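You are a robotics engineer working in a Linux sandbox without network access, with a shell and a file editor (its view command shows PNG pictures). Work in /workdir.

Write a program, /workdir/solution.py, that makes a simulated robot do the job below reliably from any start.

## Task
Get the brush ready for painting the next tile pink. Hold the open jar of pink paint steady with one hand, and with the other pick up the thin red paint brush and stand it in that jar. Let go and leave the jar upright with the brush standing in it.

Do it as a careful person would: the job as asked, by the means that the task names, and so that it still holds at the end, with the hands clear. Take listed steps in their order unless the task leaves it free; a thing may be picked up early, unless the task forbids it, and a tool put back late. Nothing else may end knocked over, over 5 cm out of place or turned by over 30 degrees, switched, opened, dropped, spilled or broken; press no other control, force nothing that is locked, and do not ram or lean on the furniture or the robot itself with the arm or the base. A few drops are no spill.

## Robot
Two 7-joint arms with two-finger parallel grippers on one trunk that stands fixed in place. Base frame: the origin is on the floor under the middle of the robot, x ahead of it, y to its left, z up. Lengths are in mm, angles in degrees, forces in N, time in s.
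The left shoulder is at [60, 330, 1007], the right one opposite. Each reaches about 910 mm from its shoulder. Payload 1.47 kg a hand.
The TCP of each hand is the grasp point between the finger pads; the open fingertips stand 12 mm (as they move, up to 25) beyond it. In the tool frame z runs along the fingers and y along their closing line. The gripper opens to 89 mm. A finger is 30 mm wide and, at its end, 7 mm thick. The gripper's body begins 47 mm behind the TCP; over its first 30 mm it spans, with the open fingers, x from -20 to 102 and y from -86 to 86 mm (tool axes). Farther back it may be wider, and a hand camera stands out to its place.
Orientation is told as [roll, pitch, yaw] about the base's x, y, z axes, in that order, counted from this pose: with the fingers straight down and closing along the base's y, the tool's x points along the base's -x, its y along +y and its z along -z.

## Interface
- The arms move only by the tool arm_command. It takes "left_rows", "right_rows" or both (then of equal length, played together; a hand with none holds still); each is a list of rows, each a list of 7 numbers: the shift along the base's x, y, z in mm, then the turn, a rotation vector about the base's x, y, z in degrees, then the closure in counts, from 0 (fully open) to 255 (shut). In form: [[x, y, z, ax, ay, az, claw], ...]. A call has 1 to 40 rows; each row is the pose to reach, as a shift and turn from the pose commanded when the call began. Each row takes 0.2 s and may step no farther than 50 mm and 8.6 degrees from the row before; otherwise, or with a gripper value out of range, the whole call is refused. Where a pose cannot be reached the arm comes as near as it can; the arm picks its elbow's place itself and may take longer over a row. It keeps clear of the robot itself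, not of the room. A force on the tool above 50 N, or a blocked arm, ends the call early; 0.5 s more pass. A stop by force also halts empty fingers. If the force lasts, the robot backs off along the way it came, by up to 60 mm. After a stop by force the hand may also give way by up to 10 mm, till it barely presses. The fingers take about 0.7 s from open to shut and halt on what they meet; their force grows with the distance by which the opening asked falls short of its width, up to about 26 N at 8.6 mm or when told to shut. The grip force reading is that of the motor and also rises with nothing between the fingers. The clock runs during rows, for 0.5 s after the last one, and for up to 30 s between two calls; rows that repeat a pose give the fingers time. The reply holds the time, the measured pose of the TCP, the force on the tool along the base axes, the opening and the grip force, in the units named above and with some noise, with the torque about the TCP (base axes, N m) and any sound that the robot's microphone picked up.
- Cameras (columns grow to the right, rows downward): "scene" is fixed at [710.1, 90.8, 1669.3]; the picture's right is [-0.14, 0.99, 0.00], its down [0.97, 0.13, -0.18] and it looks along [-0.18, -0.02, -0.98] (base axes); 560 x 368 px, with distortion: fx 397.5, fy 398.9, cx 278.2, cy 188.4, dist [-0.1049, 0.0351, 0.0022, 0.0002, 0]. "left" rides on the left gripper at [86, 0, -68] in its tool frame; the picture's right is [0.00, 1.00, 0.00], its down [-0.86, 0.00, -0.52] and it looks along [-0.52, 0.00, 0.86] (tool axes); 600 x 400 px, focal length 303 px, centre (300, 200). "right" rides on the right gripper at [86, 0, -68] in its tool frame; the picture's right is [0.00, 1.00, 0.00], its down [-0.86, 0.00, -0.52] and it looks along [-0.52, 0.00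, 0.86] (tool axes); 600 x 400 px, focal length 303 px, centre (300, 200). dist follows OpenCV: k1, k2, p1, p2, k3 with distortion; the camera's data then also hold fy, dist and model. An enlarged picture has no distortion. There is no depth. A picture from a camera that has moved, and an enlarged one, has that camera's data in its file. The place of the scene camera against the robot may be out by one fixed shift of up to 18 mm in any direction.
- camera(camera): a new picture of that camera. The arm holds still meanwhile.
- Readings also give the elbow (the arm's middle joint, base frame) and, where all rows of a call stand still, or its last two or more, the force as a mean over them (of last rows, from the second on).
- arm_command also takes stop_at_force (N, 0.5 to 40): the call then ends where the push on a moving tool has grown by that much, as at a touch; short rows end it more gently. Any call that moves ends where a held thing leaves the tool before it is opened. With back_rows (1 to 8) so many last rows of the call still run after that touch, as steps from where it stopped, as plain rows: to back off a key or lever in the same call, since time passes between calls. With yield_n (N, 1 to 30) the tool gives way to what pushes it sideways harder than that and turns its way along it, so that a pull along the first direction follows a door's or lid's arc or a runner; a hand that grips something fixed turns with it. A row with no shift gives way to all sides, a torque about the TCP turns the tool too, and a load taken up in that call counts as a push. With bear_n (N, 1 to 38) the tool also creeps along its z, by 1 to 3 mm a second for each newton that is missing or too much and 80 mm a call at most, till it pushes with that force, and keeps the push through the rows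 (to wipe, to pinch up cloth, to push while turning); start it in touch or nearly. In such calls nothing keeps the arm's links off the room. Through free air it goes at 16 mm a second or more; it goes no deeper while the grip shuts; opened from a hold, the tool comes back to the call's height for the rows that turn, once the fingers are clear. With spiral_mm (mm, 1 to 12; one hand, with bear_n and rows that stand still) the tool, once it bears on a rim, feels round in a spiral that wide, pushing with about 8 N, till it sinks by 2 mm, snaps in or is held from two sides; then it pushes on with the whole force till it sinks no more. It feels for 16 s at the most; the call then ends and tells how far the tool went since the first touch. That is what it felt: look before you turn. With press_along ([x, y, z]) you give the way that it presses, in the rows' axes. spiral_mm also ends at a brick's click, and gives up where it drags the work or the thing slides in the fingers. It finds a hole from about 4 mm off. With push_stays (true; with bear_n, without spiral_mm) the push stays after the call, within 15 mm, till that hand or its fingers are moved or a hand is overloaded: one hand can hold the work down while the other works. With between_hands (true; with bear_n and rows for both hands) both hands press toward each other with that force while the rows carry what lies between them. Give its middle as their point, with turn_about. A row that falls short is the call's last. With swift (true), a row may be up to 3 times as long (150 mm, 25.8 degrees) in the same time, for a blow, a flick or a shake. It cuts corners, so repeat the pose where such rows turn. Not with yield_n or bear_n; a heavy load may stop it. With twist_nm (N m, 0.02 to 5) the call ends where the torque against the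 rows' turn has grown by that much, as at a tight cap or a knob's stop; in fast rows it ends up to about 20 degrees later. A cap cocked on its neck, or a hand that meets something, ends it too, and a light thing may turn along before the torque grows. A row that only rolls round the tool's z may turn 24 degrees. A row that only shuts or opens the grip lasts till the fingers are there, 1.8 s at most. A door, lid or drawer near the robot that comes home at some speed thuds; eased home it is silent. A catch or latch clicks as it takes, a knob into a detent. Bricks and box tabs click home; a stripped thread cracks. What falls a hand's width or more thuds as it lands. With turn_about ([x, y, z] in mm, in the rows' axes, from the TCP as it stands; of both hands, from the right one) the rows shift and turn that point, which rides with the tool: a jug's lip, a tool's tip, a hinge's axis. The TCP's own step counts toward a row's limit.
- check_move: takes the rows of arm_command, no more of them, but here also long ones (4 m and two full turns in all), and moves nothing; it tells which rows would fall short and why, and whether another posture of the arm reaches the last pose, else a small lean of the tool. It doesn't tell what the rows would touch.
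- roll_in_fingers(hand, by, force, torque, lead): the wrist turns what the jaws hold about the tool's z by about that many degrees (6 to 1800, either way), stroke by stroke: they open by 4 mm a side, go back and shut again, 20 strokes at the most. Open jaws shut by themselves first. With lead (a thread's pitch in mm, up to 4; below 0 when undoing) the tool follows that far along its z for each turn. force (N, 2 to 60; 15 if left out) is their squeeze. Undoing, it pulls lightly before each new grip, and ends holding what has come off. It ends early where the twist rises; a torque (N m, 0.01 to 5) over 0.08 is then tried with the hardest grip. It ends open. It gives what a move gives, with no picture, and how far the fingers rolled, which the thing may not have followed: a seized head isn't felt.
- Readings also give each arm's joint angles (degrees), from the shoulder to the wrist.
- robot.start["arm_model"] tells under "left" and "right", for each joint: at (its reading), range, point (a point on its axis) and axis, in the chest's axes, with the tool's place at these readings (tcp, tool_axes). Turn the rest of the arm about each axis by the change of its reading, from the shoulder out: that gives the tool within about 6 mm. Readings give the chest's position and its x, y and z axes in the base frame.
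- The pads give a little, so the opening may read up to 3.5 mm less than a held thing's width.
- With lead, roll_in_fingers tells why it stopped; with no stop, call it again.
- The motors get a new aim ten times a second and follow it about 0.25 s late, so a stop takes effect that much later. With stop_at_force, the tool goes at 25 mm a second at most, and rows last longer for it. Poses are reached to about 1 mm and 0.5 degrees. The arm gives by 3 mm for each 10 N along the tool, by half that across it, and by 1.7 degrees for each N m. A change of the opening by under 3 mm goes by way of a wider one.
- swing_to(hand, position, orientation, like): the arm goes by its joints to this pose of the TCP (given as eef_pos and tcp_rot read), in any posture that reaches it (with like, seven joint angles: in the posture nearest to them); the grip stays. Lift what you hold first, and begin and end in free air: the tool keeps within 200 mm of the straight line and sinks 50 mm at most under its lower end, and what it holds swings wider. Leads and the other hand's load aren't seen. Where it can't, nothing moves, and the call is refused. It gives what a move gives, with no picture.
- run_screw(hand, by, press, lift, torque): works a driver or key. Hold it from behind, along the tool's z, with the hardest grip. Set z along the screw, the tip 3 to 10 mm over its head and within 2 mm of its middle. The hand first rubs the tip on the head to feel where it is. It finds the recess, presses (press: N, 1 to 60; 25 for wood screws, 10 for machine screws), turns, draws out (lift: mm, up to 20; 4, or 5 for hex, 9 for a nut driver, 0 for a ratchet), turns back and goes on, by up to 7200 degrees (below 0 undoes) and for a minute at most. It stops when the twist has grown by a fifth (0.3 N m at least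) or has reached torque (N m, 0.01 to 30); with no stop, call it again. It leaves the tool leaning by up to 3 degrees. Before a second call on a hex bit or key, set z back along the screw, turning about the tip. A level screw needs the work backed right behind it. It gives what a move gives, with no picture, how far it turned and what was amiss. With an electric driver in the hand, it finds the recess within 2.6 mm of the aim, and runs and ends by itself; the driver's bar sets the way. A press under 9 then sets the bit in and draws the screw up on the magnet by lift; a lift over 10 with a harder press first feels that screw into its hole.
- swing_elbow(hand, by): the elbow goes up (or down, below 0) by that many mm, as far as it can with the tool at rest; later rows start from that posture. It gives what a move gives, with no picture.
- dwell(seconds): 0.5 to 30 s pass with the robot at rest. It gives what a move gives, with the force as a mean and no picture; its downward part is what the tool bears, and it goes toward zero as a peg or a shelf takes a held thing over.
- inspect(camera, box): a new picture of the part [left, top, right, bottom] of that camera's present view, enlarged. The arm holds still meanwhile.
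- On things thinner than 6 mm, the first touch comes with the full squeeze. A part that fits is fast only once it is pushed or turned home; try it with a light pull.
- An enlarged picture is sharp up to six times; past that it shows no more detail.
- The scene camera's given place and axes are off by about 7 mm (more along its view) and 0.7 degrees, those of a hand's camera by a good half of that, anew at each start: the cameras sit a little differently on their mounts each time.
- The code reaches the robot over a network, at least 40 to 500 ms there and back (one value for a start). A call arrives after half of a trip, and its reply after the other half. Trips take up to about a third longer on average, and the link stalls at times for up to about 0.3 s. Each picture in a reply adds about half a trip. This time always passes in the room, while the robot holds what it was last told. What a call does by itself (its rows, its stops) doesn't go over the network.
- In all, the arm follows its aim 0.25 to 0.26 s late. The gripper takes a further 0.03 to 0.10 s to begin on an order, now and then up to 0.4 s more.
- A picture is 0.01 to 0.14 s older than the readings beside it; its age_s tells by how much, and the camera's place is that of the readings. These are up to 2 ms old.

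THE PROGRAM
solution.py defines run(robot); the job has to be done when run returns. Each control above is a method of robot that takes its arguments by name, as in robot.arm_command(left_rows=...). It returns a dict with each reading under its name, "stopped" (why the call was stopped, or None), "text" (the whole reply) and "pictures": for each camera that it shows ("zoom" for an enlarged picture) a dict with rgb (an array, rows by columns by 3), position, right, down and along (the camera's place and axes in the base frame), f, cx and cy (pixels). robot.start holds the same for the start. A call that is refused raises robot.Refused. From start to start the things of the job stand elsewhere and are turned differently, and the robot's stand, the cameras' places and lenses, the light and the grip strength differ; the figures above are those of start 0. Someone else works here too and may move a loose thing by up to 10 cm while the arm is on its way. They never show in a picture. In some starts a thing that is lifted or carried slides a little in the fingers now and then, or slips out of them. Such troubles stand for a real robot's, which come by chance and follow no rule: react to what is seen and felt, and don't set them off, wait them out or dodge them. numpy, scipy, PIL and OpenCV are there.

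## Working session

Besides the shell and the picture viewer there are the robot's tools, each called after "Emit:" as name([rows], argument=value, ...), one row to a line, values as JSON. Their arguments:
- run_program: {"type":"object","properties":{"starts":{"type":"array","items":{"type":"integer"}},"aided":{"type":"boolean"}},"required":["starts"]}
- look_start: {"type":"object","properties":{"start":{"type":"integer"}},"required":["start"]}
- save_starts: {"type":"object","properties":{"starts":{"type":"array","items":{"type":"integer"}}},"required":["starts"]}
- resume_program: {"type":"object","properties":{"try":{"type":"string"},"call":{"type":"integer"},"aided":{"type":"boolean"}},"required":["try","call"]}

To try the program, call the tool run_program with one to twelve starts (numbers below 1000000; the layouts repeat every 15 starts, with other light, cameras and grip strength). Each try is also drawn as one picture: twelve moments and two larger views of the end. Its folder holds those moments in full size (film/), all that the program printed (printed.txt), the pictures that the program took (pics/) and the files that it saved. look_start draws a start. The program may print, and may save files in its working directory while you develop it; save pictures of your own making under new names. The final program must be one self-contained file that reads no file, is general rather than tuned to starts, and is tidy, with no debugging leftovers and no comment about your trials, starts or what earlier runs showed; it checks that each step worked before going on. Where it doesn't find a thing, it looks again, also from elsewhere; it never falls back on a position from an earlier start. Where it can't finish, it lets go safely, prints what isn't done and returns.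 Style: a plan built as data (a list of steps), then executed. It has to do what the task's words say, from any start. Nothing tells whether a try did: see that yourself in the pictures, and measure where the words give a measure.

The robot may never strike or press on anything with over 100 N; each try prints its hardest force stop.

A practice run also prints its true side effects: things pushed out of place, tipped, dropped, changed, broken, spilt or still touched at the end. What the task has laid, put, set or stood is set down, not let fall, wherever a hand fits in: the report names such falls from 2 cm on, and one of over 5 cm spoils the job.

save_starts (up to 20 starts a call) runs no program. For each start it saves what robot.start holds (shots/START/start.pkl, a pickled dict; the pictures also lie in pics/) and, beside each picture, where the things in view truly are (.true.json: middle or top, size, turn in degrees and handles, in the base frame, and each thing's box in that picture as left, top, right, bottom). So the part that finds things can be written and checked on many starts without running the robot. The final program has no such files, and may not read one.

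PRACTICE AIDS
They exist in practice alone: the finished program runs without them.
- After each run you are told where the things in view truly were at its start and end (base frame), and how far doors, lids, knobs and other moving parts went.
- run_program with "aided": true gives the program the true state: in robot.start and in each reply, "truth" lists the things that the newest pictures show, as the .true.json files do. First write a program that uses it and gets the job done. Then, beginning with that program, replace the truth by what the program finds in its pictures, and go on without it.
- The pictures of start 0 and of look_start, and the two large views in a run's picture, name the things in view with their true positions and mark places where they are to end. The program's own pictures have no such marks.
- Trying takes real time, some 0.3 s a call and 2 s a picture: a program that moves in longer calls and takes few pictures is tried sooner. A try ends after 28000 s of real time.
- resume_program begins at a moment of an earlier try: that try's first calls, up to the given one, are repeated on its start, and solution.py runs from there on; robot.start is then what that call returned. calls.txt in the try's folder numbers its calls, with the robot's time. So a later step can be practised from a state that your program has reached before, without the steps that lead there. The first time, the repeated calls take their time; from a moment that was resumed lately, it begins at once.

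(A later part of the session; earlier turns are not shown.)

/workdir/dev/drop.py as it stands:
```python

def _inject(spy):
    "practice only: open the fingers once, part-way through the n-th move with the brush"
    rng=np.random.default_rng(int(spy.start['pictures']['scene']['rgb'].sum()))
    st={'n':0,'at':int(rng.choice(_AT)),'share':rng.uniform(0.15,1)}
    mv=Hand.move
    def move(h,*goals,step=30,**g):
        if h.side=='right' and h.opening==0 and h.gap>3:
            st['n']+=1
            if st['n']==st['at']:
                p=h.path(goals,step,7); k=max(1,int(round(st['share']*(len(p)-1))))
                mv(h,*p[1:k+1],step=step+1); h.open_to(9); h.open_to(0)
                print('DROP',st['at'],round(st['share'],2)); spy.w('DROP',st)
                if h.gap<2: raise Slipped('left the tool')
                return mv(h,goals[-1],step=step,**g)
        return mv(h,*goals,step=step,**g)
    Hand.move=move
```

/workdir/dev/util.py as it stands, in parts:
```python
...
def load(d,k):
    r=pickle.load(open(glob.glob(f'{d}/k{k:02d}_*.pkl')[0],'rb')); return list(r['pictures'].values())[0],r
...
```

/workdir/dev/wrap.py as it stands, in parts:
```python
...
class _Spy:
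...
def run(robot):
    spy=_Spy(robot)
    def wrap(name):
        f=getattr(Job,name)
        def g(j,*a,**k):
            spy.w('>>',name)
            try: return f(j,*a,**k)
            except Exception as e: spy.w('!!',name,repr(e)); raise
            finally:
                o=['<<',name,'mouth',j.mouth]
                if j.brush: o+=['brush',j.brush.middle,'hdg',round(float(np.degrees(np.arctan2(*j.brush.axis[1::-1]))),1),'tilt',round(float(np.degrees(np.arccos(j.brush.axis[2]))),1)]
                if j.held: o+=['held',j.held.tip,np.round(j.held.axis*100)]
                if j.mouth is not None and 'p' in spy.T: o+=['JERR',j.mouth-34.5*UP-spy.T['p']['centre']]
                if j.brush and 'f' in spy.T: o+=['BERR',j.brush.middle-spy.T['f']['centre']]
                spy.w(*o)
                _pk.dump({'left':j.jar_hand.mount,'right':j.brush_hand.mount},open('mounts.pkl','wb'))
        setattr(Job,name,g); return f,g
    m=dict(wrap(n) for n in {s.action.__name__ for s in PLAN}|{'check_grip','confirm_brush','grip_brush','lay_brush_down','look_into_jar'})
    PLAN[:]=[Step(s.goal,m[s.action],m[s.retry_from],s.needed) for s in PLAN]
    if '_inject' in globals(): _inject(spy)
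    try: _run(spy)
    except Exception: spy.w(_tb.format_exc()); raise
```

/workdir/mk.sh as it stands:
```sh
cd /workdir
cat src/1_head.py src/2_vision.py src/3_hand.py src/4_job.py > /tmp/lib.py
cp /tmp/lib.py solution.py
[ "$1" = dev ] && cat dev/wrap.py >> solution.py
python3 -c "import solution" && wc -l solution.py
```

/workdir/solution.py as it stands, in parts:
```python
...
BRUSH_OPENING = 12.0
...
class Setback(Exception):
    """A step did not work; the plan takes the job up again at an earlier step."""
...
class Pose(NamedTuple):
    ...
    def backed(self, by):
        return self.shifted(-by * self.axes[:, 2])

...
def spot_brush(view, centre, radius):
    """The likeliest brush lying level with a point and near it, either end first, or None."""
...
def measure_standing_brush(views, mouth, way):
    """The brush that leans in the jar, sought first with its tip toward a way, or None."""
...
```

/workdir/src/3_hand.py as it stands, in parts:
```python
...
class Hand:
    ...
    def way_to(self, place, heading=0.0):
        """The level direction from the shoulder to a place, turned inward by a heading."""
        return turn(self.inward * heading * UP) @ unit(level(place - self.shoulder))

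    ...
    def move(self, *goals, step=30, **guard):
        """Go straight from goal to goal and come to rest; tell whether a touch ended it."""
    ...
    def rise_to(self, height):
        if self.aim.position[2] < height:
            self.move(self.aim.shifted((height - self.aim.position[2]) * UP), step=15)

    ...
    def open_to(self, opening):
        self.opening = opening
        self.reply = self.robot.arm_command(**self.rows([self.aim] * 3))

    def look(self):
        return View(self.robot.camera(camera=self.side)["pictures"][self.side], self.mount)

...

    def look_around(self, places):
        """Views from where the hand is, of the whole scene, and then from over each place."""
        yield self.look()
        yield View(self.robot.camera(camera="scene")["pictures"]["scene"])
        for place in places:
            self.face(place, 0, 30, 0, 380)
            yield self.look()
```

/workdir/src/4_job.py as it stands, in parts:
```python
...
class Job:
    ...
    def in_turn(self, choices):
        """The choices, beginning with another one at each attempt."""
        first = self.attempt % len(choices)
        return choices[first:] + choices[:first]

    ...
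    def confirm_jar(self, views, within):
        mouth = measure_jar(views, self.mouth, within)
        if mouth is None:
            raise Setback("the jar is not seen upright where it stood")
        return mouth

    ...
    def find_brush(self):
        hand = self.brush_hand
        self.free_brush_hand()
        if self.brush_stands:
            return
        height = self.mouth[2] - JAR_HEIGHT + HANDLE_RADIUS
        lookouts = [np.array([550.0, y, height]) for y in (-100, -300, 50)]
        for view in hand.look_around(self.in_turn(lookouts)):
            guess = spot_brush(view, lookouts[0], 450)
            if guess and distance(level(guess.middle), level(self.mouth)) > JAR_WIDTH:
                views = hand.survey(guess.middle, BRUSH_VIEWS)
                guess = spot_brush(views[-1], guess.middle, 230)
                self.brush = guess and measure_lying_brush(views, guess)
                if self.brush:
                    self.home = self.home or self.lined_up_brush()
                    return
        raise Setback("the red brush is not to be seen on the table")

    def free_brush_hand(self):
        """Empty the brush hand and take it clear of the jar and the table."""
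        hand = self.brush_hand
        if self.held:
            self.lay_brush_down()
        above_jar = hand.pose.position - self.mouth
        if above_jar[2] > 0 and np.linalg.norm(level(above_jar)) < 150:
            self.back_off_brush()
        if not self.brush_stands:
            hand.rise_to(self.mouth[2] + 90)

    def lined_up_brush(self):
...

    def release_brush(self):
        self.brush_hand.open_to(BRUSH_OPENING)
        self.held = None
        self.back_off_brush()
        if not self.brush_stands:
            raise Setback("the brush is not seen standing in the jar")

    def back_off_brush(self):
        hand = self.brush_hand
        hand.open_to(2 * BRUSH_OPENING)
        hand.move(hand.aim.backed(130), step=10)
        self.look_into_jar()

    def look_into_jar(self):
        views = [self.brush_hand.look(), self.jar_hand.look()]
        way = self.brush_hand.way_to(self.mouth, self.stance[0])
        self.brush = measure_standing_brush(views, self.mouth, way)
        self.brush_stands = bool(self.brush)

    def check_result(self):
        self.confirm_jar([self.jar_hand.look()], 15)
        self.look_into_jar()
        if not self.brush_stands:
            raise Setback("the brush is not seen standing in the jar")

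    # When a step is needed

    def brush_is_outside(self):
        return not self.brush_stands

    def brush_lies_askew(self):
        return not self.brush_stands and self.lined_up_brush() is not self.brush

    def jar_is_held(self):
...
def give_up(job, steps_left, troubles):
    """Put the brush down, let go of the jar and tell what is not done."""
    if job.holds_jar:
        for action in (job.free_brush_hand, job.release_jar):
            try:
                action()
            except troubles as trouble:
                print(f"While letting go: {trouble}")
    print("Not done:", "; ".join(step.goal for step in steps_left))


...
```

```bash
cd /workdir && for d in runs/006_start2[0-7] runs/006_start30 runs/013_start*; do echo "== $d $(grep SLIDE $d/printed.txt)"; awk '/>> grip_brush/{p=1} />> release_brush/{p=0} p' $d/log.txt | grep 'gap [4-6]\.' | grep -oE 'q \[[^]]*\]' | tr -s ' ' | tr '\n' ' ' | cut -c1-520; echo; done; python3 - <<'E'
import pickle,numpy as np
st=pickle.load(open('shots/0/start.pkl','rb'))
print(st['arm_model']['right'])
E
```

```text
== runs/006_start20 
q [-17 35 9 152 -48 -45 -12] q [-20 27 12 153 -54 -41 -4] q [ 5 14 -10 153 -39 -51 -134] q [ 5 15 -13 151 -45 -54 -150] q [ 16 20 -5 133 -30 -38 -147] q [ 32 33 -7 111 -13 -27 -151] q [ 33 35 -8 111 -12 -29 -152] q [ 34 40 -9 109 -11 -32 -152] q [ 34 46 -8 106 -7 -36 -154] 

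== runs/006_start21 
q [-15 40 22 139 -34 -34 -15] q [-19 34 26 141 -37 -30 -10] q [ 26 24 -22 137 -34 -46 -125] q [ 27 25 -26 135 -39 -51 -140] q [ 27 38 -14 101 -40 -28 -127] q [ 24 57 3 65 -42 -6 -128] q [ 25 58 0 65 -42 -8 -126] q [ 27 63 -3 62 -40 -10 -124] q [ 29 70 -7 56 -39 -11 -123] 

== runs/006_start22 
q [-15 41 22 139 -34 -34 -15] q [-19 34 26 141 -37 -30 -10] q [ 25 25 -21 136 -37 -46 -124] q [ 26 26 -25 133 -42 -50 -139] q [ 26 39 -12 98 -45 -27 -125] q [ 22 58 9 63 -47 -3 -128] q [ 24 60 6 62 -47 -5 -126] q [ 26 64 0 59 -46 -8 -123] q [ 29 72 -5 52 -44 -10 -120] 

== runs/006_start23 
q [-28 40 30 148 -31 -35 -26] q [-34 33 35 150 -35 -31 -20] q [ 4 18 -3 146 -33 -47 -135] q [ 5 18 -6 144 -38 -50 -150] q [ 16 29 -1 116 -28 -30 -146] q [ 30 45 -4 88 -18 -16 -146] q [ 30 47 -6 87 -17 -18 -146] q [ 32 51 -8 86 -16 -21 -145] q [ 33 58 -7 82 -11 -24 -150] 

== runs/006_start24 
q [-26 39 28 147 -32 -36 -24] q [-32 32 33 149 -36 -32 -17] q [ 5 18 -4 146 -35 -47 -132] q [ 6 18 -8 144 -41 -50 -148] q [ 17 29 -1 116 -29 -30 -145] q [ 31 45 -5 89 -19 -17 -145] q [ 32 47 -7 89 -18 -19 -144] q [ 33 51 -8 87 -17 -21 -144] q [ 35 57 -10 83 -15 -23 -143] 

== runs/006_start25 
q [-14 40 21 139 -33 -34 -14] q [-19 34 26 141 -38 -30 -9] q [ 27 24 -23 136 -35 -46 -122] q [ 29 26 -27 134 -39 -50 -138] q [ 32 28 -22 119 -38 -36 -131] q [ 37 42 -16 94 -32 -21 -127] q [ 39 45 -18 94 -30 -23 -127] q [ 42 50 -22 93 -25 -27 -128] q [ 43 56 -24 89 -21 -30 -128] 

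== runs/006_start26 
q [ 28 50 -42 137 -61 -70 22] q [ 30 43 -45 139 -66 -66 26] q [ 56 54 -76 140 -45 -80 -97] q [ 54 50 -74 139 -45 -81 -114] q [ 60 49 -69 117 -46 -57 -98] q [ 57 53 -58 93 -50 -37 -86] q [ 57 56 -58 94 -45 -38 -88] q [ 57 61 -59 93 -41 -40 -88] q [ 57 67 -58 91 -33 -41 -91] 

== runs/006_start27 
q [-16 35 9 152 -47 -45 -12] q [-19 27 11 154 -53 -41 -4] q [ 6 12 -10 156 -34 -52 -142] q [ 6 13 -12 155 -37 -54 -154] q [ 13 14 -6 142 -28 -40 -150] q [ 28 27 -6 120 -10 -30 -156] q [ 28 30 -6 120 -9 -32 -156] q [ 29 35 -7 119 -8 -37 -156] q [ 30 42 -8 116 -6 -41 -156] 

== runs/006_start30 
q [ -9 40 25 144 -20 -39 -22] q [-13 32 29 147 -22 -34 -17] q [ 23 21 -14 142 -31 -47 -130] q [ 24 22 -17 139 -38 -50 -145] q [ 28 33 -9 110 -35 -29 -136] q [ 32 50 -3 78 -32 -12 -134] q [ 33 53 -5 77 -31 -14 -133] q [ 35 56 -9 76 -29 -17 -132] q [ 38 63 -13 72 -25 -20 -132] 

== runs/013_start59 SLIDE -13 -12 3
q [-12 31 35 143 3 -17 -36] q [-17 25 41 145 3 -12 -33] q [ 50 33 -36 144 -12 -66 -127] q [ 49 38 -42 140 -22 -74 -138] q [ 47 33 -34 115 -41 -38 -121] q [ 53 50 -34 90 -23 -30 -122] q [ 54 54 -36 90 -18 -33 -123] q [ 54 51 -36 91 -20 -32 -123] q [ 59 59 -40 90 -8 -38 -126] q [ 58 65 -41 87 -4 -40 -126] q [ 58 72 -41 82 1 -41 -127] 

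== runs/013_start66 SLIDE 14 5 6
q [-25 55 29 138 -35 -50 -29] q [-27 48 32 142 -35 -47 -26] q [-25 24 26 122 -85 -21 -94] q [ -22 21 23 122 -81 -21 -115] q [ 27 50 -23 57 -124 -37 -36] q [ 27 65 -34 28 -124 -47 -19] q [ -1 37 3 140 -46 -56 -2] q [ -1 37 3 140 -46 -56 -2] q [ 0 48 3 136 -42 -60 -8] q [ 1 50 3 134 -41 -61 -9] q [-25 55 29 138 -36 -49 -29] q [-28 49 32 141 -36 -46 -26] q [-24 25 25 120 -88 -21 -90] q [ -22 21 24 122 -83 -21 -113] q [ 17 36 0 104 -31 -26 -145] q [ 20 58 13 64 -30 2 -147] q [ 21 60 12 63 -31 0 -146] q [ 20 56 13 68 -3

== runs/013_start67 SLIDE 11 9 4
q [-23 52 28 138 -33 -46 -27] q [-26 45 31 142 -34 -43 -23] q [ -10 22 10 127 -65 -28 -104] q [ -6 21 6 126 -66 -29 -122] q [ -16 46 44 92 -70 7 -124] q [ 12 61 28 59 -83 6 -104] q [ 10 66 35 57 -73 11 -120] q [ 8 63 36 61 -73 11 -119] q [ 7 66 42 58 -66 18 -130] q [ 9 69 40 56 -67 16 -130] q [ 12 76 39 49 -67 14 -131] 

== runs/013_start68 SLIDE -16 -14 5
q [-31 32 51 145 33 -13 -71] q [-35 24 56 146 34 -6 -68] q [ 11 27 -1 149 -9 -70 -148] q [ 10 30 -7 145 -24 -75 -160] q [ 21 36 -2 118 -9 -52 -160] q [ 42 52 -17 89 2 -37 -153] q [ 30 48 -4 88 -17 -18 -148] q [ 26 43 -1 90 -20 -16 -147] q [ 37 49 -14 91 -9 -29 -148] q [ 38 54 -15 88 -7 -32 -148] q [ 40 61 -16 84 -4 -34 -148] 

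== runs/013_start81 SLIDE -8 -8 3
q [-22 37 36 140 -13 -20 -31] q [-28 31 42 142 -14 -15 -28] q [ 35 28 -28 140 -20 -56 -132] q [ 34 31 -32 137 -29 -64 -144] q [ 29 39 -17 100 -44 -29 -124] q [ 35 57 -17 68 -33 -17 -123] q [ 36 60 -19 67 -31 -18 -123] q [ 42 68 -29 65 -20 -24 -122] q [ 42 75 -32 59 -15 -24 -122] 

== runs/013_start82 SLIDE -12 -5 4
q [-21 36 41 138 11 -14 -49] q [-25 29 45 140 11 -9 -47] q [ 33 31 -23 140 -14 -62 -136] q [ 32 35 -28 136 -25 -69 -148] q [ 37 45 -22 104 -16 -45 -144] q [ 27 56 1 68 -32 -8 -138] q [ 37 59 -17 70 -23 -19 -133] q [ 36 57 -16 71 -25 -18 -133] q [ 44 65 -28 69 -10 -27 -133] q [ 45 71 -30 65 -6 -28 -133] q [ 44 79 -33 57 -2 -27 -133] 

{'at': [38.91, -11.95, -0.11, 113.62, -0.02, 78.34, -141.2], 'range': [[-175.0, 175.0], [-116.0, 118.0], [-175.0, 175.0], [-3.0, 181.0], [-175.0, 175.0], [-95.0, 178.0], [-175.0, 175.0]], 'point': [[60.0, -330.0, 0.0], [60.0, -330.0, 0.0], [12.8, -368.1, 286.6], [52.8, -335.9, 297.5], [326.4, -115.9, 304.2], [326.4, -115.9, 304.2], [385.6, -68.3, 207.2]], 'axis': [[0.0, 0.0, 1.0], [-0.6281, 0.7781, 0.0], [-0.1612, -0.1301, 0.9783], [-0.6267, 0.7792, 0.0004], [0.7631, 0.6138, -0.2021], [-0.6268, 0.7792, 0.0], [0.0, 0.0, -1.0]], 'slides': [False, False, False, False, False, False, False], 'tcp': [385.6, -68.3, 57.4], 'tool_axes': [[-1.0, -0.0002, 0.0], [-0.0002, 1.0, 0.0], [0.0, 0.0, -1.0]]}
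```

```bash
cd /workdir && cat > dev/giveup.py <<'E'

def _inject(spy):
    "practice only: the lowering step always fails"
    global JAR_INNER_RADIUS
    JAR_INNER_RADIUS=0.01
E
sh mk.sh dev; cat dev/giveup.py >> solution.py; python3 -c "import solution"
```

```text
1035 solution.py
```

Emit:
run_program(starts=[66,57], aided=true)

```text
start 66: the program ran to its end; ended at 184 s after 99 calls; force stops 0; side effects: none; picture: runs/014_start66/film.png
truly, at the start (base frame, mm): paint jar middle [841.0, 157.0, 756.0], turned 127.0 degrees; fine paint brush middle [581.0, -90.0, 723.0], turned -43.0 degrees; sanding disc middle [575.0, -200.0, 720.0], turned -135.0 degrees; folding palette middle [627.0, -137.0, 728.0], turned -135.0 degrees; flat paint brush middle [646.0, -238.0, 737.0], turned -70.0 degrees; spray bottle button middle [665.0, -364.0, 861.0], slid to -0.0 (shut 0.0, open 4.0); spray head middle [665.0, -364.0, 788.0], turned -115.0 degrees; palette lid middle [700.0, -210.0, 725.0], turned to 180.0 degrees (shut 0.0, open 180.0); spray bottle middle [665.0, -364.0, 780.0], turned -115.0 degrees; round paint brush middle [752.0, -188.0, 736.0], turned 97.0 degrees; marker middle [687.0, -308.0, 729.0], turned -48.0 degrees; bear dish middle [759.0, 8.0, 736.0], turned -139.0 degrees; marker cap middle [741.0, -260.0, 730.0], turned -48.0 degrees; cutting mat middle [782.0, -123.0, 721.0], turned -135.0 degrees
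truly, at the end (base frame, mm): paint jar middle [842.0, 157.0, 756.0], turned 126.0 degrees; fine paint brush middle [579.0, -89.0, 723.0], turned -43.0 degrees; folding palette middle [627.0, -137.0, 728.0], turned -135.0 degrees; sanding disc middle [575.0, -200.0, 720.0], turned -135.0 degrees; flat paint brush middle [646.0, -237.0, 737.0], turned -70.0 degrees; paint pot cap middle [862.0, 80.0, 763.0], turned 10.0 degrees; paint pot cap middle [838.0, 53.0, 763.0], turned 19.0 degrees; paint pot middle [862.0, 80.0, 746.0], turned 10.0 degrees; paint pot middle [838.0, 53.0, 746.0], turned 19.0 degrees; palette lid middle [700.0, -210.0, 725.0], turned to 180.0 degrees (shut 0.0, open 180.0); bubble wrap middle [933.0, 215.0, 724.0], its own corners [[956.0, 265.0, 739.0], [893.0, 189.0, 735.0], [911.0, 166.0, 738.0], [974.0, 241.0, 735.0]], 90% lying open; paint pot cap middle [886.0, 58.0, 763.0], turned 1.0 degrees; bear dish middle [759.0, 8.0, 736.0], turned -139.0 degrees; round paint brush middle [752.0, -188.0, 736.0], turned 97.0 degrees; spray bottle button middle [665.0, -364.0, 861.0], slid to -0.0 (shut 0.0, open 4.0); spray head middle [665.0, -364.0, 788.0], turned -115.0 degrees
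truly, parts that move: spray bottle button slides from 0 (shut) to 4 (open) mm: -0 at the start, -0 to -0 on the way, -0 at the end; palette lid turns from 0 (shut) to 180 (open) degrees: 180 at the start, 180 to 180 on the way, 180 at the end
Could not stand the brush in the jar: the bristles did not go into the jar
Could not stand the brush in the jar: the bristles did not go into the jar
Could not stand the brush in the jar: the bristles did not go into the jar
Could not stand the brush in the jar: the bristles did not go into the jar
Could not stand the brush in the jar: the bristles did not go into the jar
Not done: aim the bristles into the jar; stand the brush in the jar; let go of the brush; let go of the jar; see the brush stand in the upright jar

start 57: the program ran to its end; ended at 157 s after 99 calls; force stops 0; side effects: none; picture: runs/014_start57/film.png
truly, at the start (base frame, mm): paint jar middle [731.0, 9.0, 757.0], turned 43.0 degrees; fine paint brush middle [510.0, -161.0, 723.0], turned -43.0 degrees; spray bottle button middle [594.0, -435.0, 861.0], slid to -0.0 (shut 0.0, open 4.0); spray head middle [594.0, -435.0, 788.0], turned -115.0 degrees; sanding disc middle [504.0, -271.0, 720.0], turned -135.0 degrees; flat paint brush middle [575.0, -308.0, 737.0], turned -70.0 degrees; folding palette middle [556.0, -208.0, 728.0], turned -135.0 degrees; spray bottle middle [594.0, -435.0, 780.0], turned -115.0 degrees; palette lid middle [630.0, -281.0, 725.0], turned to 180.0 degrees (shut 0.0, open 180.0); marker middle [616.0, -379.0, 729.0], turned -48.0 degrees; varnish can button middle [735.0, -516.0, 913.0], slid to -0.0 (shut 0.0, open 4.0); round paint brush middle [682.0, -259.0, 736.0], turned 97.0 degrees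; marker cap middle [671.0, -331.0, 730.0], turned -48.0 degrees; paint tube middle [654.0, -398.0, 729.0], turned -98.0 degrees; bear dish middle [688.0, -63.0, 736.0], turned -139.0 degrees; paint tube middle [627.0, -451.0, 727.0], turned 117.0 degrees
truly, at the end (base frame, mm): paint jar middle [731.0, 8.0, 757.0], turned 43.0 degrees; fine paint brush middle [509.0, -161.0, 723.0], turned -43.0 degrees; folding palette middle [557.0, -207.0, 728.0], turned -135.0 degrees; sanding disc middle [504.0, -270.0, 720.0], turned -135.0 degrees; paint pot cap middle [768.0, -17.0, 763.0], turned 19.0 degrees; paint pot cap middle [791.0, 9.0, 763.0], turned 10.0 degrees; paint pot middle [791.0, 9.0, 746.0], turned 10.0 degrees; flat paint brush middle [575.0, -308.0, 737.0], turned -70.0 degrees; bear dish middle [688.0, -63.0, 736.0], turned -139.0 degrees; paint pot cap middle [816.0, -13.0, 763.0], turned 1.0 degrees; paint pot middle [816.0, -13.0, 746.0], turned 1.0 degrees; palette lid middle [630.0, -281.0, 725.0], turned to 180.0 degrees (shut 0.0, open 180.0); panda tile middle [768.0, -73.0, 730.0], turned -137.0 degrees; paint pot cap middle [840.0, -34.0, 763.0], turned -8.0 degrees; bubble wrap middle [862.0, 145.0, 724.0], its own corners [[885.0, 194.0, 739.0], [822.0, 118.0, 735.0], [840.0, 95.0, 738.0], [903.0, 171.0, 735.0]], 90% lying open; spray bottle button middle [594.0, -435.0, 861.0], slid to -0.0 (shut 0.0, open 4.0)
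truly, parts that move: spray bottle button slides from 0 (shut) to 4 (open) mm: -0 at the start, -0 to -0 on the way, -0 at the end; palette lid turns from 0 (shut) to 180 (open) degrees: 180 at the start, 180 to 180 on the way, 180 at the end; varnish can button slides from 0 (shut) to 4 (open) mm: -0 at the start, -0 to -0 on the way, -0 at the end
Could not stand the brush in the jar: the bristles did not go into the jar
Could not stand the brush in the jar: the bristles did not go into the jar
Could not stand the brush in the jar: the bristles did not go into the jar
Could not stand the brush in the jar: the bristles did not go into the jar
Could not stand the brush in the jar: the bristles did not go into the jar
Not done: aim the bristles into the jar; stand the brush in the jar; let go of the brush; let go of the jar; see the brush stand in the upright jar
```

```bash
cd /workdir && sh mk.sh dev; cat dev/drop.py >> solution.py; echo '_AT=[1,2,2,3,3,4,4,5,6]' >> solution.py; python3 -c "import solution"
```

```text
1035 solution.py
```

Emit:
run_program(starts=[69,70,71,72,73,74,75,76,77,78], aided=true)

```text
start 69: the program ran to its end; ended at 202 s after 154 calls; force stops 0; side effects: brush red on the floor; brush red was dropped, not set down; picture: runs/015_start69/film.png
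truly, at the start (base frame, mm): paint jar middle [794.0, 131.0, 754.0], turned 11.0 degrees; fine paint brush middle [545.0, -126.0, 723.0], turned -43.0 degrees; sanding disc middle [540.0, -235.0, 720.0], turned -135.0 degrees; folding palette middle [592.0, -172.0, 728.0], turned -135.0 degrees
truly, at the end (base frame, mm): paint jar middle [794.0, 130.0, 754.0], turned 11.0 degrees; fine paint brush middle [525.0, 47.0, 3.0], turned 60.0 degrees; paint pot cap middle [826.0, 44.0, 763.0], turned 10.0 degrees; paint pot cap middle [803.0, 18.0, 763.0], turned 19.0 degrees; paint pot middle [826.0, 44.0, 746.0], turned 10.0 degrees; paint pot middle [803.0, 18.0, 746.0], turned 19.0 degrees; bubble wrap middle [897.0, 180.0, 724.0], its own corners [[921.0, 230.0, 739.0], [857.0, 154.0, 735.0], [876.0, 131.0, 738.0], [939.0, 206.0, 735.0]], 90% lying open; paint pot cap middle [851.0, 23.0, 763.0], turned 1.0 degrees; bear dish middle [724.0, -27.0, 736.0], turned -139.0 degrees; paint pot middle [851.0, 23.0, 746.0], turned 1.0 degrees; folding palette middle [592.0, -172.0, 728.0], turned -135.0 degrees; paint pot cap middle [876.0, 1.0, 763.0], turned -8.0 degrees; panda tile middle [804.0, -38.0, 730.0], turned -137.0 degrees; paint pot middle [876.0, 1.0, 746.0], turned -8.0 degrees; sanding disc middle [540.0, -235.0, 720.0], turned -135.0 degrees; flat paint brush middle [611.0, -273.0, 737.0], turned -70.0 degrees
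truly, parts that move: palette lid turns from 0 (shut) to 180 (open) degrees: 180 at the start, 180 to 180 on the way, 180 at the end
DROP 3 0.77
Could not carry the brush over the jar: left the tool
Could not find the thin red brush: the red brush is not to be seen on the table
Could not find the thin red brush: the red brush is not to be seen on the table
Could not find the thin red brush: the red brush is not to be seen on the table
Could not find the thin red brush: the red brush is not to be seen on the table
Could not find the thin red brush: the red brush is not to be seen on the table
Not done: find the thin red brush; lay the brush in line; pick up the brush; carry the brush over the jar; aim the bristles into the jar; stand the brush in the jar; let go of the brush; let go of the jar; see the brush stand in the upright jar

start 70: the program ran to its end; ended at 255 s after 170 calls; force stops 0; side effects: brush red on the floor; brush red was dropped, not set down; picture: runs/015_start70/film.png
truly, at the start (base frame, mm): paint jar middle [775.0, 119.0, 754.0], turned -45.0 degrees; fine paint brush middle [581.0, -91.0, 723.0], turned -43.0 degrees; sanding disc middle [575.0, -200.0, 720.0], turned -135.0 degrees; folding palette middle [627.0, -137.0, 728.0], turned -135.0 degrees; flat paint brush middle [646.0, -238.0, 737.0], turned -70.0 degrees; spray bottle button middle [665.0, -364.0, 861.0], slid to -0.0 (shut 0.0, open 4.0); spray head middle [665.0, -364.0, 788.0], turned -115.0 degrees; palette lid middle [700.0, -210.0, 725.0], turned to 180.0 degrees (shut 0.0, open 180.0); spray bottle middle [665.0, -364.0, 780.0], turned -115.0 degrees; marker middle [687.0, -309.0, 729.0], turned -48.0 degrees; round paint brush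 middle [752.0, -188.0, 736.0], turned 97.0 degrees; marker cap middle [741.0, -261.0, 730.0], turned -48.0 degrees; bear dish middle [759.0, 8.0, 736.0], turned -139.0 degrees; cutting mat middle [782.0, -123.0, 721.0], turned -135.0 degrees; paint tube middle [725.0, -327.0, 729.0], turned -98.0 degrees; piglet tile middle [794.0, -98.0, 730.0], turned -143.0 degrees
truly, at the end (base frame, mm): paint jar middle [775.0, 118.0, 754.0], turned -45.0 degrees; fine paint brush middle [461.0, 109.0, 3.0], turned 99.0 degrees; folding palette middle [627.0, -137.0, 728.0], turned -135.0 degrees; paint pot cap middle [838.0, 53.0, 763.0], turned 19.0 degrees; paint pot cap middle [862.0, 79.0, 763.0], turned 10.0 degrees; bear dish middle [759.0, 8.0, 736.0], turned -139.0 degrees; paint pot middle [838.0, 53.0, 746.0], turned 19.0 degrees; paint pot middle [862.0, 79.0, 746.0], turned 10.0 degrees; sanding disc middle [575.0, -200.0, 720.0], turned -135.0 degrees; paint pot cap middle [886.0, 58.0, 763.0], turned 1.0 degrees; piglet tile middle [794.0, -98.0, 730.0], turned -143.0 degrees; paint pot middle [886.0, 58.0, 746.0], turned 1.0 degrees; cutting mat middle [782.0, -123.0, 721.0], turned -135.0 degrees; flat paint brush middle [646.0, -238.0, 737.0], turned -70.0 degrees; palette lid middle [700.0, -210.0, 725.0], turned to 180.0 degrees (shut 0.0, open 180.0); round paint brush middle [752.0, -188.0, 736.0], turned 97.0 degrees
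truly, parts that move: spray bottle button slides from 0 (shut) to 4 (open) mm: -0 at the start, -0 to -0 on the way, -0 at the end; palette lid turns from 0 (shut) to 180 (open) degrees: 180 at the start, 180 to 180 on the way, 180 at the end
DROP 4 0.72
Could not carry the brush over the jar: left the tool
Could not find the thin red brush: the red brush is not to be seen on the table
Could not find the thin red brush: the red brush is not to be seen on the table
Could not find the thin red brush: the red brush is not to be seen on the table
Could not find the thin red brush: the red brush is not to be seen on the table
Could not find the thin red brush: the red brush is not to be seen on the table
Not done: find the thin red brush; lay the brush in line; pick up the brush; carry the brush over the jar; aim the bristles into the jar; stand the brush in the jar; let go of the brush; let go of the jar; see the brush stand in the upright jar

start 71: the program ran to its end; ended at 234 s after 131 calls; force stops 0; side effects: none; picture: runs/015_start71/film.png
truly, at the start (base frame, mm): paint jar middle [789.0, 50.0, 756.0], turned -85.0 degrees; fine paint brush middle [545.0, -196.0, 723.0], turned -43.0 degrees; spray bottle button middle [629.0, -470.0, 861.0], slid to -0.0 (shut 0.0, open 4.0); sanding disc middle [540.0, -306.0, 720.0], turned -135.0 degrees; spray head middle [629.0, -470.0, 788.0], turned -115.0 degrees; folding palette middle [592.0, -243.0, 728.0], turned -135.0 degrees; flat paint brush middle [610.0, -344.0, 737.0], turned -70.0 degrees
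truly, at the end (base frame, mm): paint jar middle [790.0, 51.0, 756.0], turned -84.0 degrees; fine paint brush middle [772.0, 29.0, 815.0], turned -73.0 degrees; bear dish middle [724.0, -98.0, 736.0], turned -140.0 degrees; paint pot cap middle [804.0, -53.0, 763.0], turned 19.0 degrees; paint pot cap middle [827.0, -27.0, 763.0], turned 10.0 degrees; paint pot middle [827.0, -27.0, 746.0], turned 10.0 degrees; paint pot middle [804.0, -53.0, 746.0], turned 19.0 degrees; bubble wrap middle [897.0, 109.0, 724.0], its own corners [[921.0, 159.0, 739.0], [857.0, 83.0, 735.0], [876.0, 60.0, 738.0], [939.0, 135.0, 735.0]], 90% lying open; panda tile middle [804.0, -108.0, 730.0], turned -137.0 degrees; paint pot cap middle [851.0, -48.0, 763.0], turned 1.0 degrees; piglet tile middle [759.0, -204.0, 730.0], turned -143.0 degrees; folding palette middle [597.0, -247.0, 728.0], turned -135.0 degrees; paint pot cap middle [876.0, -70.0, 763.0], turned -8.0 degrees; cutting mat middle [747.0, -229.0, 721.0], turned -135.0 degrees; paint pot middle [876.0, -70.0, 746.0], turned -8.0 degrees; cow tile middle [855.0, -150.0, 730.0], turned -147.0 degrees
truly, parts that move: spray bottle button slides from 0 (shut) to 4 (open) mm: -0 at the start, -0 to -0 on the way, -0 at the end; palette lid turns from 0 (shut) to 180 (open) degrees: 180 at the start, 180 to 180 on the way, 180 at the end
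DROP 2 0.65
Could not carry the brush over the jar: left the tool
Done: the brush stands in the upright jar and both hands are clear.

start 72: the program ran to its end; ended at 194 s after 100 calls; force stops 0; side effects: none; picture: runs/015_start72/film.png
truly, at the start (base frame, mm): paint jar middle [731.0, 9.0, 757.0], turned 43.0 degrees; fine paint brush middle [510.0, -161.0, 723.0], turned -43.0 degrees; spray bottle button middle [594.0, -435.0, 861.0], slid to -0.0 (shut 0.0, open 4.0); spray head middle [594.0, -435.0, 788.0], turned -115.0 degrees; sanding disc middle [504.0, -271.0, 720.0], turned -135.0 degrees; folding palette middle [556.0, -208.0, 728.0], turned -135.0 degrees; flat paint brush middle [575.0, -308.0, 737.0], turned -70.0 degrees; spray bottle middle [594.0, -435.0, 780.0], turned -115.0 degrees; palette lid middle [630.0, -281.0, 725.0], turned to 180.0 degrees (shut 0.0, open 180.0); marker middle [616.0, -379.0, 729.0], turned -48.0 degrees; round paint brush middle [682.0, -259.0, 736.0], turned 97.0 degrees
truly, at the end (base frame, mm): paint jar middle [731.0, 9.0, 757.0], turned 43.0 degrees; fine paint brush middle [711.0, -13.0, 816.0], turned -64.0 degrees; paint pot cap middle [768.0, -17.0, 763.0], turned 19.0 degrees; paint pot cap middle [791.0, 9.0, 763.0], turned 10.0 degrees; paint pot middle [768.0, -17.0, 746.0], turned 19.0 degrees; paint pot middle [791.0, 9.0, 746.0], turned 10.0 degrees; bear dish middle [688.0, -63.0, 736.0], turned -139.0 degrees; paint pot cap middle [816.0, -13.0, 763.0], turned 1.0 degrees; folding palette middle [556.0, -208.0, 728.0], turned -135.0 degrees; paint pot middle [816.0, -13.0, 746.0], turned 1.0 degrees; panda tile middle [768.0, -73.0, 730.0], turned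 -137.0 degrees; piglet tile middle [723.0, -169.0, 730.0], turned -143.0 degrees; paint pot cap middle [840.0, -35.0, 763.0], turned -8.0 degrees; bubble wrap middle [862.0, 145.0, 724.0], its own corners [[885.0, 194.0, 739.0], [822.0, 118.0, 735.0], [840.0, 95.0, 738.0], [903.0, 171.0, 735.0]], 90% lying open; cutting mat middle [711.0, -194.0, 721.0], turned -135.0 degrees; paint pot middle [840.0, -35.0, 746.0], turned -8.0 degrees
truly, parts that move: spray bottle button slides from 0 (shut) to 4 (open) mm: -0 at the start, -0 to -0 on the way, -0 at the end; palette lid turns from 0 (shut) to 180 (open) degrees: 180 at the start, 180 to 180 on the way, 180 at the end
DROP 2 0.99
Could not carry the brush over the jar: left the tool
Done: the brush stands in the upright jar and both hands are clear.

start 73: the program ran to its end; ended at 211 s after 133 calls; force stops 0; side effects: none; picture: runs/015_start73/film.png
truly, at the start (base frame, mm): paint jar middle [750.0, 88.0, 756.0], turned 84.0 degrees; fine paint brush middle [545.0, -126.0, 723.0], turned -43.0 degrees; sanding disc middle [540.0, -235.0, 720.0], turned -135.0 degrees; folding palette middle [592.0, -172.0, 728.0], turned -135.0 degrees; spray bottle button middle [629.0, -399.0, 861.0], slid to -0.0 (shut 0.0, open 4.0); flat paint brush middle [610.0, -273.0, 737.0], turned -70.0 degrees
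truly, at the end (base frame, mm): paint jar middle [750.0, 88.0, 756.0], turned 84.0 degrees; fine paint brush middle [733.0, 65.0, 815.0], turned -177.0 degrees; bear dish middle [724.0, -28.0, 736.0], turned -140.0 degrees; paint pot cap middle [803.0, 18.0, 763.0], turned 19.0 degrees; paint pot cap middle [826.0, 44.0, 763.0], turned 10.0 degrees; paint pot middle [803.0, 18.0, 746.0], turned 19.0 degrees; paint pot middle [826.0, 44.0, 746.0], turned 10.0 degrees; folding palette middle [596.0, -176.0, 728.0], turned -135.0 degrees; paint pot cap middle [851.0, 23.0, 763.0], turned 1.0 degrees; piglet tile middle [759.0, -134.0, 730.0], turned -143.0 degrees; panda tile middle [804.0, -38.0, 730.0], turned -137.0 degrees; bubble wrap middle [897.0, 180.0, 724.0], its own corners [[921.0, 230.0, 739.0], [857.0, 154.0, 735.0], [876.0, 131.0, 738.0], [939.0, 206.0, 735.0]], 90% lying open; cutting mat middle [747.0, -159.0, 721.0], turned -135.0 degrees; paint pot cap middle [876.0, 1.0, 763.0], turned -8.0 degrees; sanding disc middle [540.0, -235.0, 720.0], turned -136.0 degrees; round paint brush middle [721.0, -230.0, 736.0], turned 97.0 degrees
truly, parts that move: spray bottle button slides from 0 (shut) to 4 (open) mm: -0 at the start, -0 to -0 on the way, -0 at the end; palette lid turns from 0 (shut) to 180 (open) degrees: 180 at the start, 180 to 180 on the way, 180 at the end
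DROP 3 0.94
Could not carry the brush over the jar: left the tool
Done: the brush stands in the upright jar and both hands are clear.

start 74: the program ran to its end; ended at 166 s after 87 calls; force stops 0; side effects: none; picture: runs/015_start74/film.png
truly, at the start (base frame, mm): paint jar middle [764.0, 172.0, 756.0], turned -103.0 degrees; fine paint brush middle [545.0, -55.0, 723.0], turned -43.0 degrees; spray bottle button middle [629.0, -329.0, 861.0], slid to -0.0 (shut 0.0, open 4.0); sanding disc middle [540.0, -165.0, 720.0], turned -135.0 degrees; spray head middle [629.0, -329.0, 788.0], turned -115.0 degrees; folding palette middle [592.0, -101.0, 728.0], turned -135.0 degrees; flat paint brush middle [610.0, -202.0, 737.0], turned -70.0 degrees; spray bottle middle [629.0, -329.0, 780.0], turned -115.0 degrees; palette lid middle [665.0, -175.0, 725.0], turned to 180.0 degrees (shut 0.0, open 180.0); marker middle [652.0, -273.0, 729.0], turned -48.0 degrees; round paint brush middle [717.0, -153.0, 736.0], turned 97.0 degrees; marker cap middle [706.0, -225.0, 730.0], turned -48.0 degrees; paint tube middle [690.0, -292.0, 729.0], turned -98.0 degrees; cutting mat middle [746.0, -88.0, 721.0], turned -135.0 degrees; paint tube middle [662.0, -345.0, 727.0], turned 117.0 degrees; piglet tile middle [759.0, -63.0, 730.0], turned -143.0 degrees
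truly, at the end (base frame, mm): paint jar middle [764.0, 173.0, 756.0], turned -103.0 degrees; fine paint brush middle [751.0, 148.0, 815.0], turned 126.0 degrees; paint pot cap middle [803.0, 89.0, 763.0], turned 19.0 degrees; paint pot cap middle [826.0, 115.0, 763.0], turned 10.0 degrees; paint pot middle [803.0, 89.0, 746.0], turned 19.0 degrees; paint pot middle [826.0, 115.0, 746.0], turned 10.0 degrees; bear dish middle [724.0, 43.0, 736.0], turned -139.0 degrees; paint pot cap middle [851.0, 93.0, 763.0], turned 1.0 degrees; paint pot middle [851.0, 93.0, 746.0], turned 1.0 degrees; bubble wrap middle [897.0, 251.0, 724.0], its own corners [[921.0, 300.0, 739.0], [857.0, 224.0, 735.0], [876.0, 201.0, 738.0], [939.0, 277.0, 735.0]], 90% lying open; panda tile middle [804.0, 33.0, 730.0], turned -137.0 degrees; paint pot cap middle [876.0, 72.0, 763.0], turned -8.0 degrees; paint pot middle [876.0, 72.0, 746.0], turned -8.0 degrees; piglet tile middle [759.0, -63.0, 730.0], turned -143.0 degrees; paint pot rack middle [876.0, 48.0, 733.0], turned -131.0 degrees; folding palette middle [592.0, -101.0, 728.0], turned -135.0 degrees
truly, parts that move: spray bottle button slides from 0 (shut) to 4 (open) mm: -0 at the start, -0 to -0 on the way, -0 at the end; palette lid turns from 0 (shut) to 180 (open) degrees: 180 at the start, 180 to 180 on the way, 180 at the end
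DROP 6 0.36
Could not stand the brush in the jar: the bristles did not go into the jar
Done: the brush stands in the upright jar and both hands are clear.

start 75: the program ran to its end; ended at 154 s after 102 calls; force stops 0; side effects: none; picture: runs/015_start75/film.png
truly, at the start (base frame, mm): paint jar middle [783.0, 194.0, 754.0], turned 128.0 degrees; fine paint brush middle [545.0, -55.0, 723.0], turned -43.0 degrees; sanding disc middle [540.0, -165.0, 720.0], turned -135.0 degrees; spray bottle button middle [629.0, -329.0, 861.0], slid to -0.0 (shut 0.0, open 4.0); folding palette middle [592.0, -101.0, 728.0], turned -135.0 degrees; spray head middle [629.0, -329.0, 788.0], turned -115.0 degrees; flat paint brush middle [610.0, -202.0, 737.0], turned -70.0 degrees
truly, at the end (base frame, mm): paint jar middle [783.0, 195.0, 754.0], turned 128.0 degrees; fine paint brush middle [767.0, 170.0, 813.0], turned -82.0 degrees; bear dish middle [724.0, 43.0, 736.0], turned -139.0 degrees; paint pot cap middle [803.0, 89.0, 763.0], turned 19.0 degrees; paint pot cap middle [826.0, 115.0, 763.0], turned 10.0 degrees; paint pot middle [803.0, 89.0, 746.0], turned 19.0 degrees; paint pot middle [826.0, 115.0, 746.0], turned 10.0 degrees; panda tile middle [804.0, 33.0, 730.0], turned -137.0 degrees; paint pot cap middle [851.0, 93.0, 763.0], turned 1.0 degrees; bubble wrap middle [897.0, 251.0, 724.0], its own corners [[921.0, 300.0, 739.0], [857.0, 224.0, 735.0], [876.0, 201.0, 738.0], [939.0, 277.0, 735.0]], 90% lying open; piglet tile middle [759.0, -63.0, 730.0], turned -143.0 degrees; folding palette middle [590.0, -99.0, 728.0], turned -136.0 degrees; paint pot cap middle [876.0, 72.0, 763.0], turned -8.0 degrees; cutting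 mat middle [746.0, -88.0, 721.0], turned -135.0 degrees; paint pot middle [876.0, 72.0, 746.0], turned -8.0 degrees; cow tile middle [854.0, -8.0, 730.0], turned -147.0 degrees
truly, parts that move: spray bottle button slides from 0 (shut) to 4 (open) mm: -0 at the start, -0 to -0 on the way, -0 at the end; palette lid turns from 0 (shut) to 180 (open) degrees: 180 at the start, 180 to 180 on the way, 180 at the end
DROP 3 0.18
Could not carry the brush over the jar: left the tool
Done: the brush stands in the upright jar and both hands are clear.

start 76: the program ran to its end; ended at 175 s after 100 calls; force stops 0; side effects: none; picture: runs/015_start76/film.png
truly, at the start (base frame, mm): paint jar middle [779.0, 120.0, 754.0], turned -119.0 degrees; fine paint brush middle [545.0, -126.0, 723.0], turned -43.0 degrees; sanding disc middle [540.0, -235.0, 720.0], turned -135.0 degrees; spray bottle button middle [629.0, -399.0, 861.0], slid to -0.0 (shut 0.0, open 4.0); folding palette middle [592.0, -172.0, 728.0], turned -135.0 degrees; spray head middle [629.0, -399.0, 788.0], turned -115.0 degrees; flat paint brush middle [610.0, -273.0, 737.0], turned -70.0 degrees; palette lid middle [665.0, -246.0, 725.0], turned to 180.0 degrees (shut 0.0, open 180.0); spray bottle middle [629.0, -399.0, 780.0], turned -115.0 degrees; round paint brush middle [717.0, -223.0, 736.0], turned 97.0 degrees; marker middle [652.0, -344.0, 729.0], turned -48.0 degrees
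truly, at the end (base frame, mm): paint jar middle [779.0, 120.0, 754.0], turned -119.0 degrees; fine paint brush middle [763.0, 96.0, 813.0], turned -63.0 degrees; bear dish middle [724.0, -27.0, 736.0], turned -139.0 degrees; paint pot cap middle [803.0, 18.0, 763.0], turned 19.0 degrees; paint pot cap middle [826.0, 44.0, 763.0], turned 10.0 degrees; paint pot middle [826.0, 44.0, 746.0], turned 10.0 degrees; paint pot middle [803.0, 18.0, 746.0], turned 19.0 degrees; bubble wrap middle [897.0, 180.0, 724.0], its own corners [[921.0, 230.0, 739.0], [857.0, 154.0, 735.0], [876.0, 131.0, 738.0], [939.0, 206.0, 735.0]], 90% lying open; panda tile middle [804.0, -38.0, 730.0], turned -137.0 degrees; paint pot cap middle [851.0, 23.0, 763.0], turned 1.0 degrees; piglet tile middle [759.0, -133.0, 730.0], turned -143.0 degrees; folding palette middle [592.0, -172.0, 728.0], turned -135.0 degrees; paint pot cap middle [876.0, 1.0, 763.0], turned -8.0 degrees; cutting mat middle [746.0, -159.0, 721.0], turned -135.0 degrees; paint pot middle [876.0, 1.0, 746.0], turned -8.0 degrees; cow tile middle [854.0, -79.0, 730.0], turned -147.0 degrees
truly, parts that move: spray bottle button slides from 0 (shut) to 4 (open) mm: -0 at the start, -0 to -0 on the way, -0 at the end; palette lid turns from 0 (shut) to 180 (open) degrees: 180 at the start, 180 to 180 on the way, 180 at the end
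DROP 2 0.97
Could not carry the brush over the jar: left the tool
Done: the brush stands in the upright jar and both hands are clear.

start 77: the program ran to its end; ended at 151 s after 80 calls; force stops 0; side effects: none; picture: runs/015_start77/film.png
truly, at the start (base frame, mm): paint jar middle [805.0, 128.0, 756.0], turned -84.0 degrees; fine paint brush middle [545.0, -126.0, 723.0], turned -43.0 degrees; sanding disc middle [540.0, -235.0, 720.0], turned -135.0 degrees; folding palette middle [592.0, -172.0, 728.0], turned -135.0 degrees; flat paint brush middle [610.0, -273.0, 737.0], turned -70.0 degrees; spray bottle button middle [629.0, -399.0, 861.0], slid to -0.0 (shut 0.0, open 4.0); spray head middle [629.0, -399.0, 788.0], turned -115.0 degrees; palette lid middle [665.0, -246.0, 725.0], turned to 180.0 degrees (shut 0.0, open 180.0); spray bottle middle [629.0, -399.0, 780.0], turned -115.0 degrees; marker middle [652.0, -344.0, 729.0], turned -48.0 degrees; round paint brush middle [717.0, -223.0, 736.0], turned 97.0 degrees; marker cap middle [706.0, -296.0, 730.0], turned -48.0 degrees; cutting mat middle [746.0, -159.0, 721.0], turned -135.0 degrees; bear dish middle [724.0, -27.0, 736.0], turned -139.0 degrees; paint tube middle [690.0, -362.0, 729.0], turned -98.0 degrees; piglet tile middle [759.0, -133.0, 730.0], turned -143.0 degrees
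truly, at the end (base frame, mm): paint jar middle [806.0, 128.0, 756.0], turned -84.0 degrees; fine paint brush middle [791.0, 106.0, 815.0], turned 126.0 degrees; paint pot cap middle [826.0, 44.0, 763.0], turned 10.0 degrees; paint pot cap middle [803.0, 18.0, 763.0], turned 19.0 degrees; paint pot middle [826.0, 44.0, 746.0], turned 10.0 degrees; bubble wrap middle [897.0, 180.0, 724.0], its own corners [[921.0, 230.0, 739.0], [857.0, 154.0, 735.0], [876.0, 131.0, 738.0], [939.0, 206.0, 735.0]], 90% lying open; paint pot middle [803.0, 18.0, 746.0], turned 19.0 degrees; bear dish middle [724.0, -27.0, 736.0], turned -139.0 degrees; paint pot cap middle [851.0, 23.0, 763.0], turned 1.0 degrees; panda tile middle [804.0, -38.0, 730.0], turned -137.0 degrees; paint pot cap middle [876.0, 1.0, 763.0], turned -8.0 degrees; paint pot middle [876.0, 1.0, 746.0], turned -8.0 degrees; piglet tile middle [759.0, -133.0, 730.0], turned -143.0 degrees; cutting mat middle [746.0, -159.0, 721.0], turned -135.0 degrees; folding palette middle [592.0, -172.0, 728.0], turned -135.0 degrees; paint pot cap middle [900.0, -21.0, 763.0], turned -17.0 degrees
truly, parts that move: spray bottle button slides from 0 (shut) to 4 (open) mm: -0 at the start, -0 to -0 on the way, -0 at the end; palette lid turns from 0 (shut) to 180 (open) degrees: 180 at the start, 180 to 180 on the way, 180 at the end
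DROP 2 0.87
Done: the brush stands in the upright jar and both hands are clear.

start 78: the program ran to its end; ended at 158 s after 97 calls; force stops 0; side effects: none; picture: runs/015_start78/film.png
truly, at the start (base frame, mm): paint jar middle [809.0, 135.0, 754.0], turned -147.0 degrees; fine paint brush middle [545.0, -126.0, 723.0], turned -43.0 degrees; sanding disc middle [540.0, -235.0, 720.0], turned -135.0 degrees; spray bottle button middle [629.0, -399.0, 861.0], slid to -0.0 (shut 0.0, open 4.0); folding palette middle [592.0, -172.0, 728.0], turned -135.0 degrees; flat paint brush middle [610.0, -273.0, 737.0], turned -70.0 degrees; spray head middle [629.0, -399.0, 788.0], turned -115.0 degrees; palette lid middle [665.0, -246.0, 725.0], turned to 180.0 degrees (shut 0.0, open 180.0); spray bottle middle [629.0, -399.0, 780.0], turned -115.0 degrees; marker middle [652.0, -344.0, 729.0], turned -48.0 degrees; round paint brush middle [717.0, -223.0, 736.0], turned 97.0 degrees; marker cap middle [706.0, -296.0, 730.0], turned -48.0 degrees; cutting mat middle [746.0, -159.0, 721.0], turned -135.0 degrees; bear dish middle [724.0, -27.0, 736.0], turned -139.0 degrees
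truly, at the end (base frame, mm): paint jar middle [809.0, 134.0, 754.0], turned -147.0 degrees; fine paint brush middle [792.0, 111.0, 814.0], turned 128.0 degrees; bear dish middle [724.0, -27.0, 736.0], turned -139.0 degrees; paint pot cap middle [803.0, 18.0, 763.0], turned 19.0 degrees; paint pot middle [803.0, 18.0, 746.0], turned 19.0 degrees; paint pot cap middle [826.0, 44.0, 763.0], turned 10.0 degrees; paint pot middle [826.0, 44.0, 746.0], turned 10.0 degrees; bubble wrap middle [897.0, 180.0, 724.0], its own corners [[921.0, 230.0, 739.0], [857.0, 154.0, 735.0], [876.0, 131.0, 738.0], [939.0, 206.0, 735.0]], 90% lying open; paint pot cap middle [851.0, 23.0, 763.0], turned 1.0 degrees; panda tile middle [804.0, -38.0, 730.0], turned -137.0 degrees; paint pot cap middle [876.0, 1.0, 763.0], turned -8.0 degrees; piglet tile middle [759.0, -133.0, 730.0], turned -143.0 degrees; paint pot middle [876.0, 1.0, 746.0], turned -8.0 degrees; cutting mat middle [746.0, -159.0, 721.0], turned -135.0 degrees; paint pot cap middle [900.0, -21.0, 763.0], turned -17.0 degrees; paint pot rack middle [876.0, -23.0, 733.0], turned -131.0 degrees
truly, parts that move: spray bottle button slides from 0 (shut) to 4 (open) mm: -0 at the start, -0 to -0 on the way, -0 at the end; palette lid turns from 0 (shut) to 180 (open) degrees: 180 at the start, 180 to 180 on the way, 180 at the end
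DROP 1 0.5
Could not pick up the brush: left the tool
Done: the brush stands in the upright jar and both hands are clear.
```

```bash
cd /workdir && python3 - <<'E'
def sub(p,old,new):
    s=open(p).read(); assert s.count(old)==1,(p,old); open(p,'w').write(s.replace(old,new))
p='src/4_job.py'
sub(p,'''        self.free_brush_hand()
        if self.brush_stands:
            return
        height =''','''        self.free_brush_hand()
        height =''')
sub(p,'''        for view in hand.look_around(self.in_turn(lookouts)):
            guess = spot_brush(''','''        for view in hand.look_around(self.in_turn(lookouts)):
            if self.home and self.sees_brush_stand(view):
                return
            guess = spot_brush(''')
sub(p,'''        if not self.brush_stands:
            hand.rise_to(self.mouth[2] + 90)
''','''        hand.rise_to(self.mouth[2] + 90)
''')
s=open(p).read()
a=s.index('    def release_brush(self):'); b=s.index('    # When a step is needed')
s=s[:a]+'''    def release_brush(self):
        self.brush_hand.open_to(BRUSH_OPENING)
        self.held = None
        self.back_off_brush()
        self.confirm_standing()

    def back_off_brush(self):
        hand = self.brush_hand
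        hand.open_to(2 * BRUSH_OPENING)
        hand.move(hand.aim.backed(130), step=10)

    def sees_brush_stand(self, view):
        """Tell from this view and the jar hand's whether the brush stands in the jar."""
        way = self.brush_hand.way_to(self.mouth, self.stance[0])
        self.brush = measure_standing_brush([view, self.jar_hand.look()], self.mouth, way)
        self.brush_stands = bool(self.brush)
        return self.brush_stands

    def confirm_standing(self):
        if not any(self.sees_brush_stand(view) for view in self.brush_hand.look_around()):
            raise Setback("the brush is not seen standing in the jar")

    def check_result(self):
        self.confirm_jar([self.jar_hand.look()], 15)
        self.confirm_standing()

'''+s[b:]
open(p,'w').write(s)
sub('src/3_hand.py','def look_around(self, places):','def look_around(self, places=()):')
sub(p,'''    if job.holds_jar:
        for action in (job.free_brush_hand, job.release_jar):
            try:
                action()
            except troubles as trouble:
''','''    for action in (job.free_brush_hand, job.release_jar) if job.holds_jar else ():
        for _ in range(2):
            try:
                action()
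                break
            except troubles as trouble:
''')
sub('dev/wrap.py',"'look_into_jar'","'sees_brush_stand'")
E
sh mk.sh dev; cat dev/drop.py >> solution.py; echo '_AT=[5,5,3,2]' >> solution.py; python3 -c "import solution"
```

```text
1036 solution.py
```

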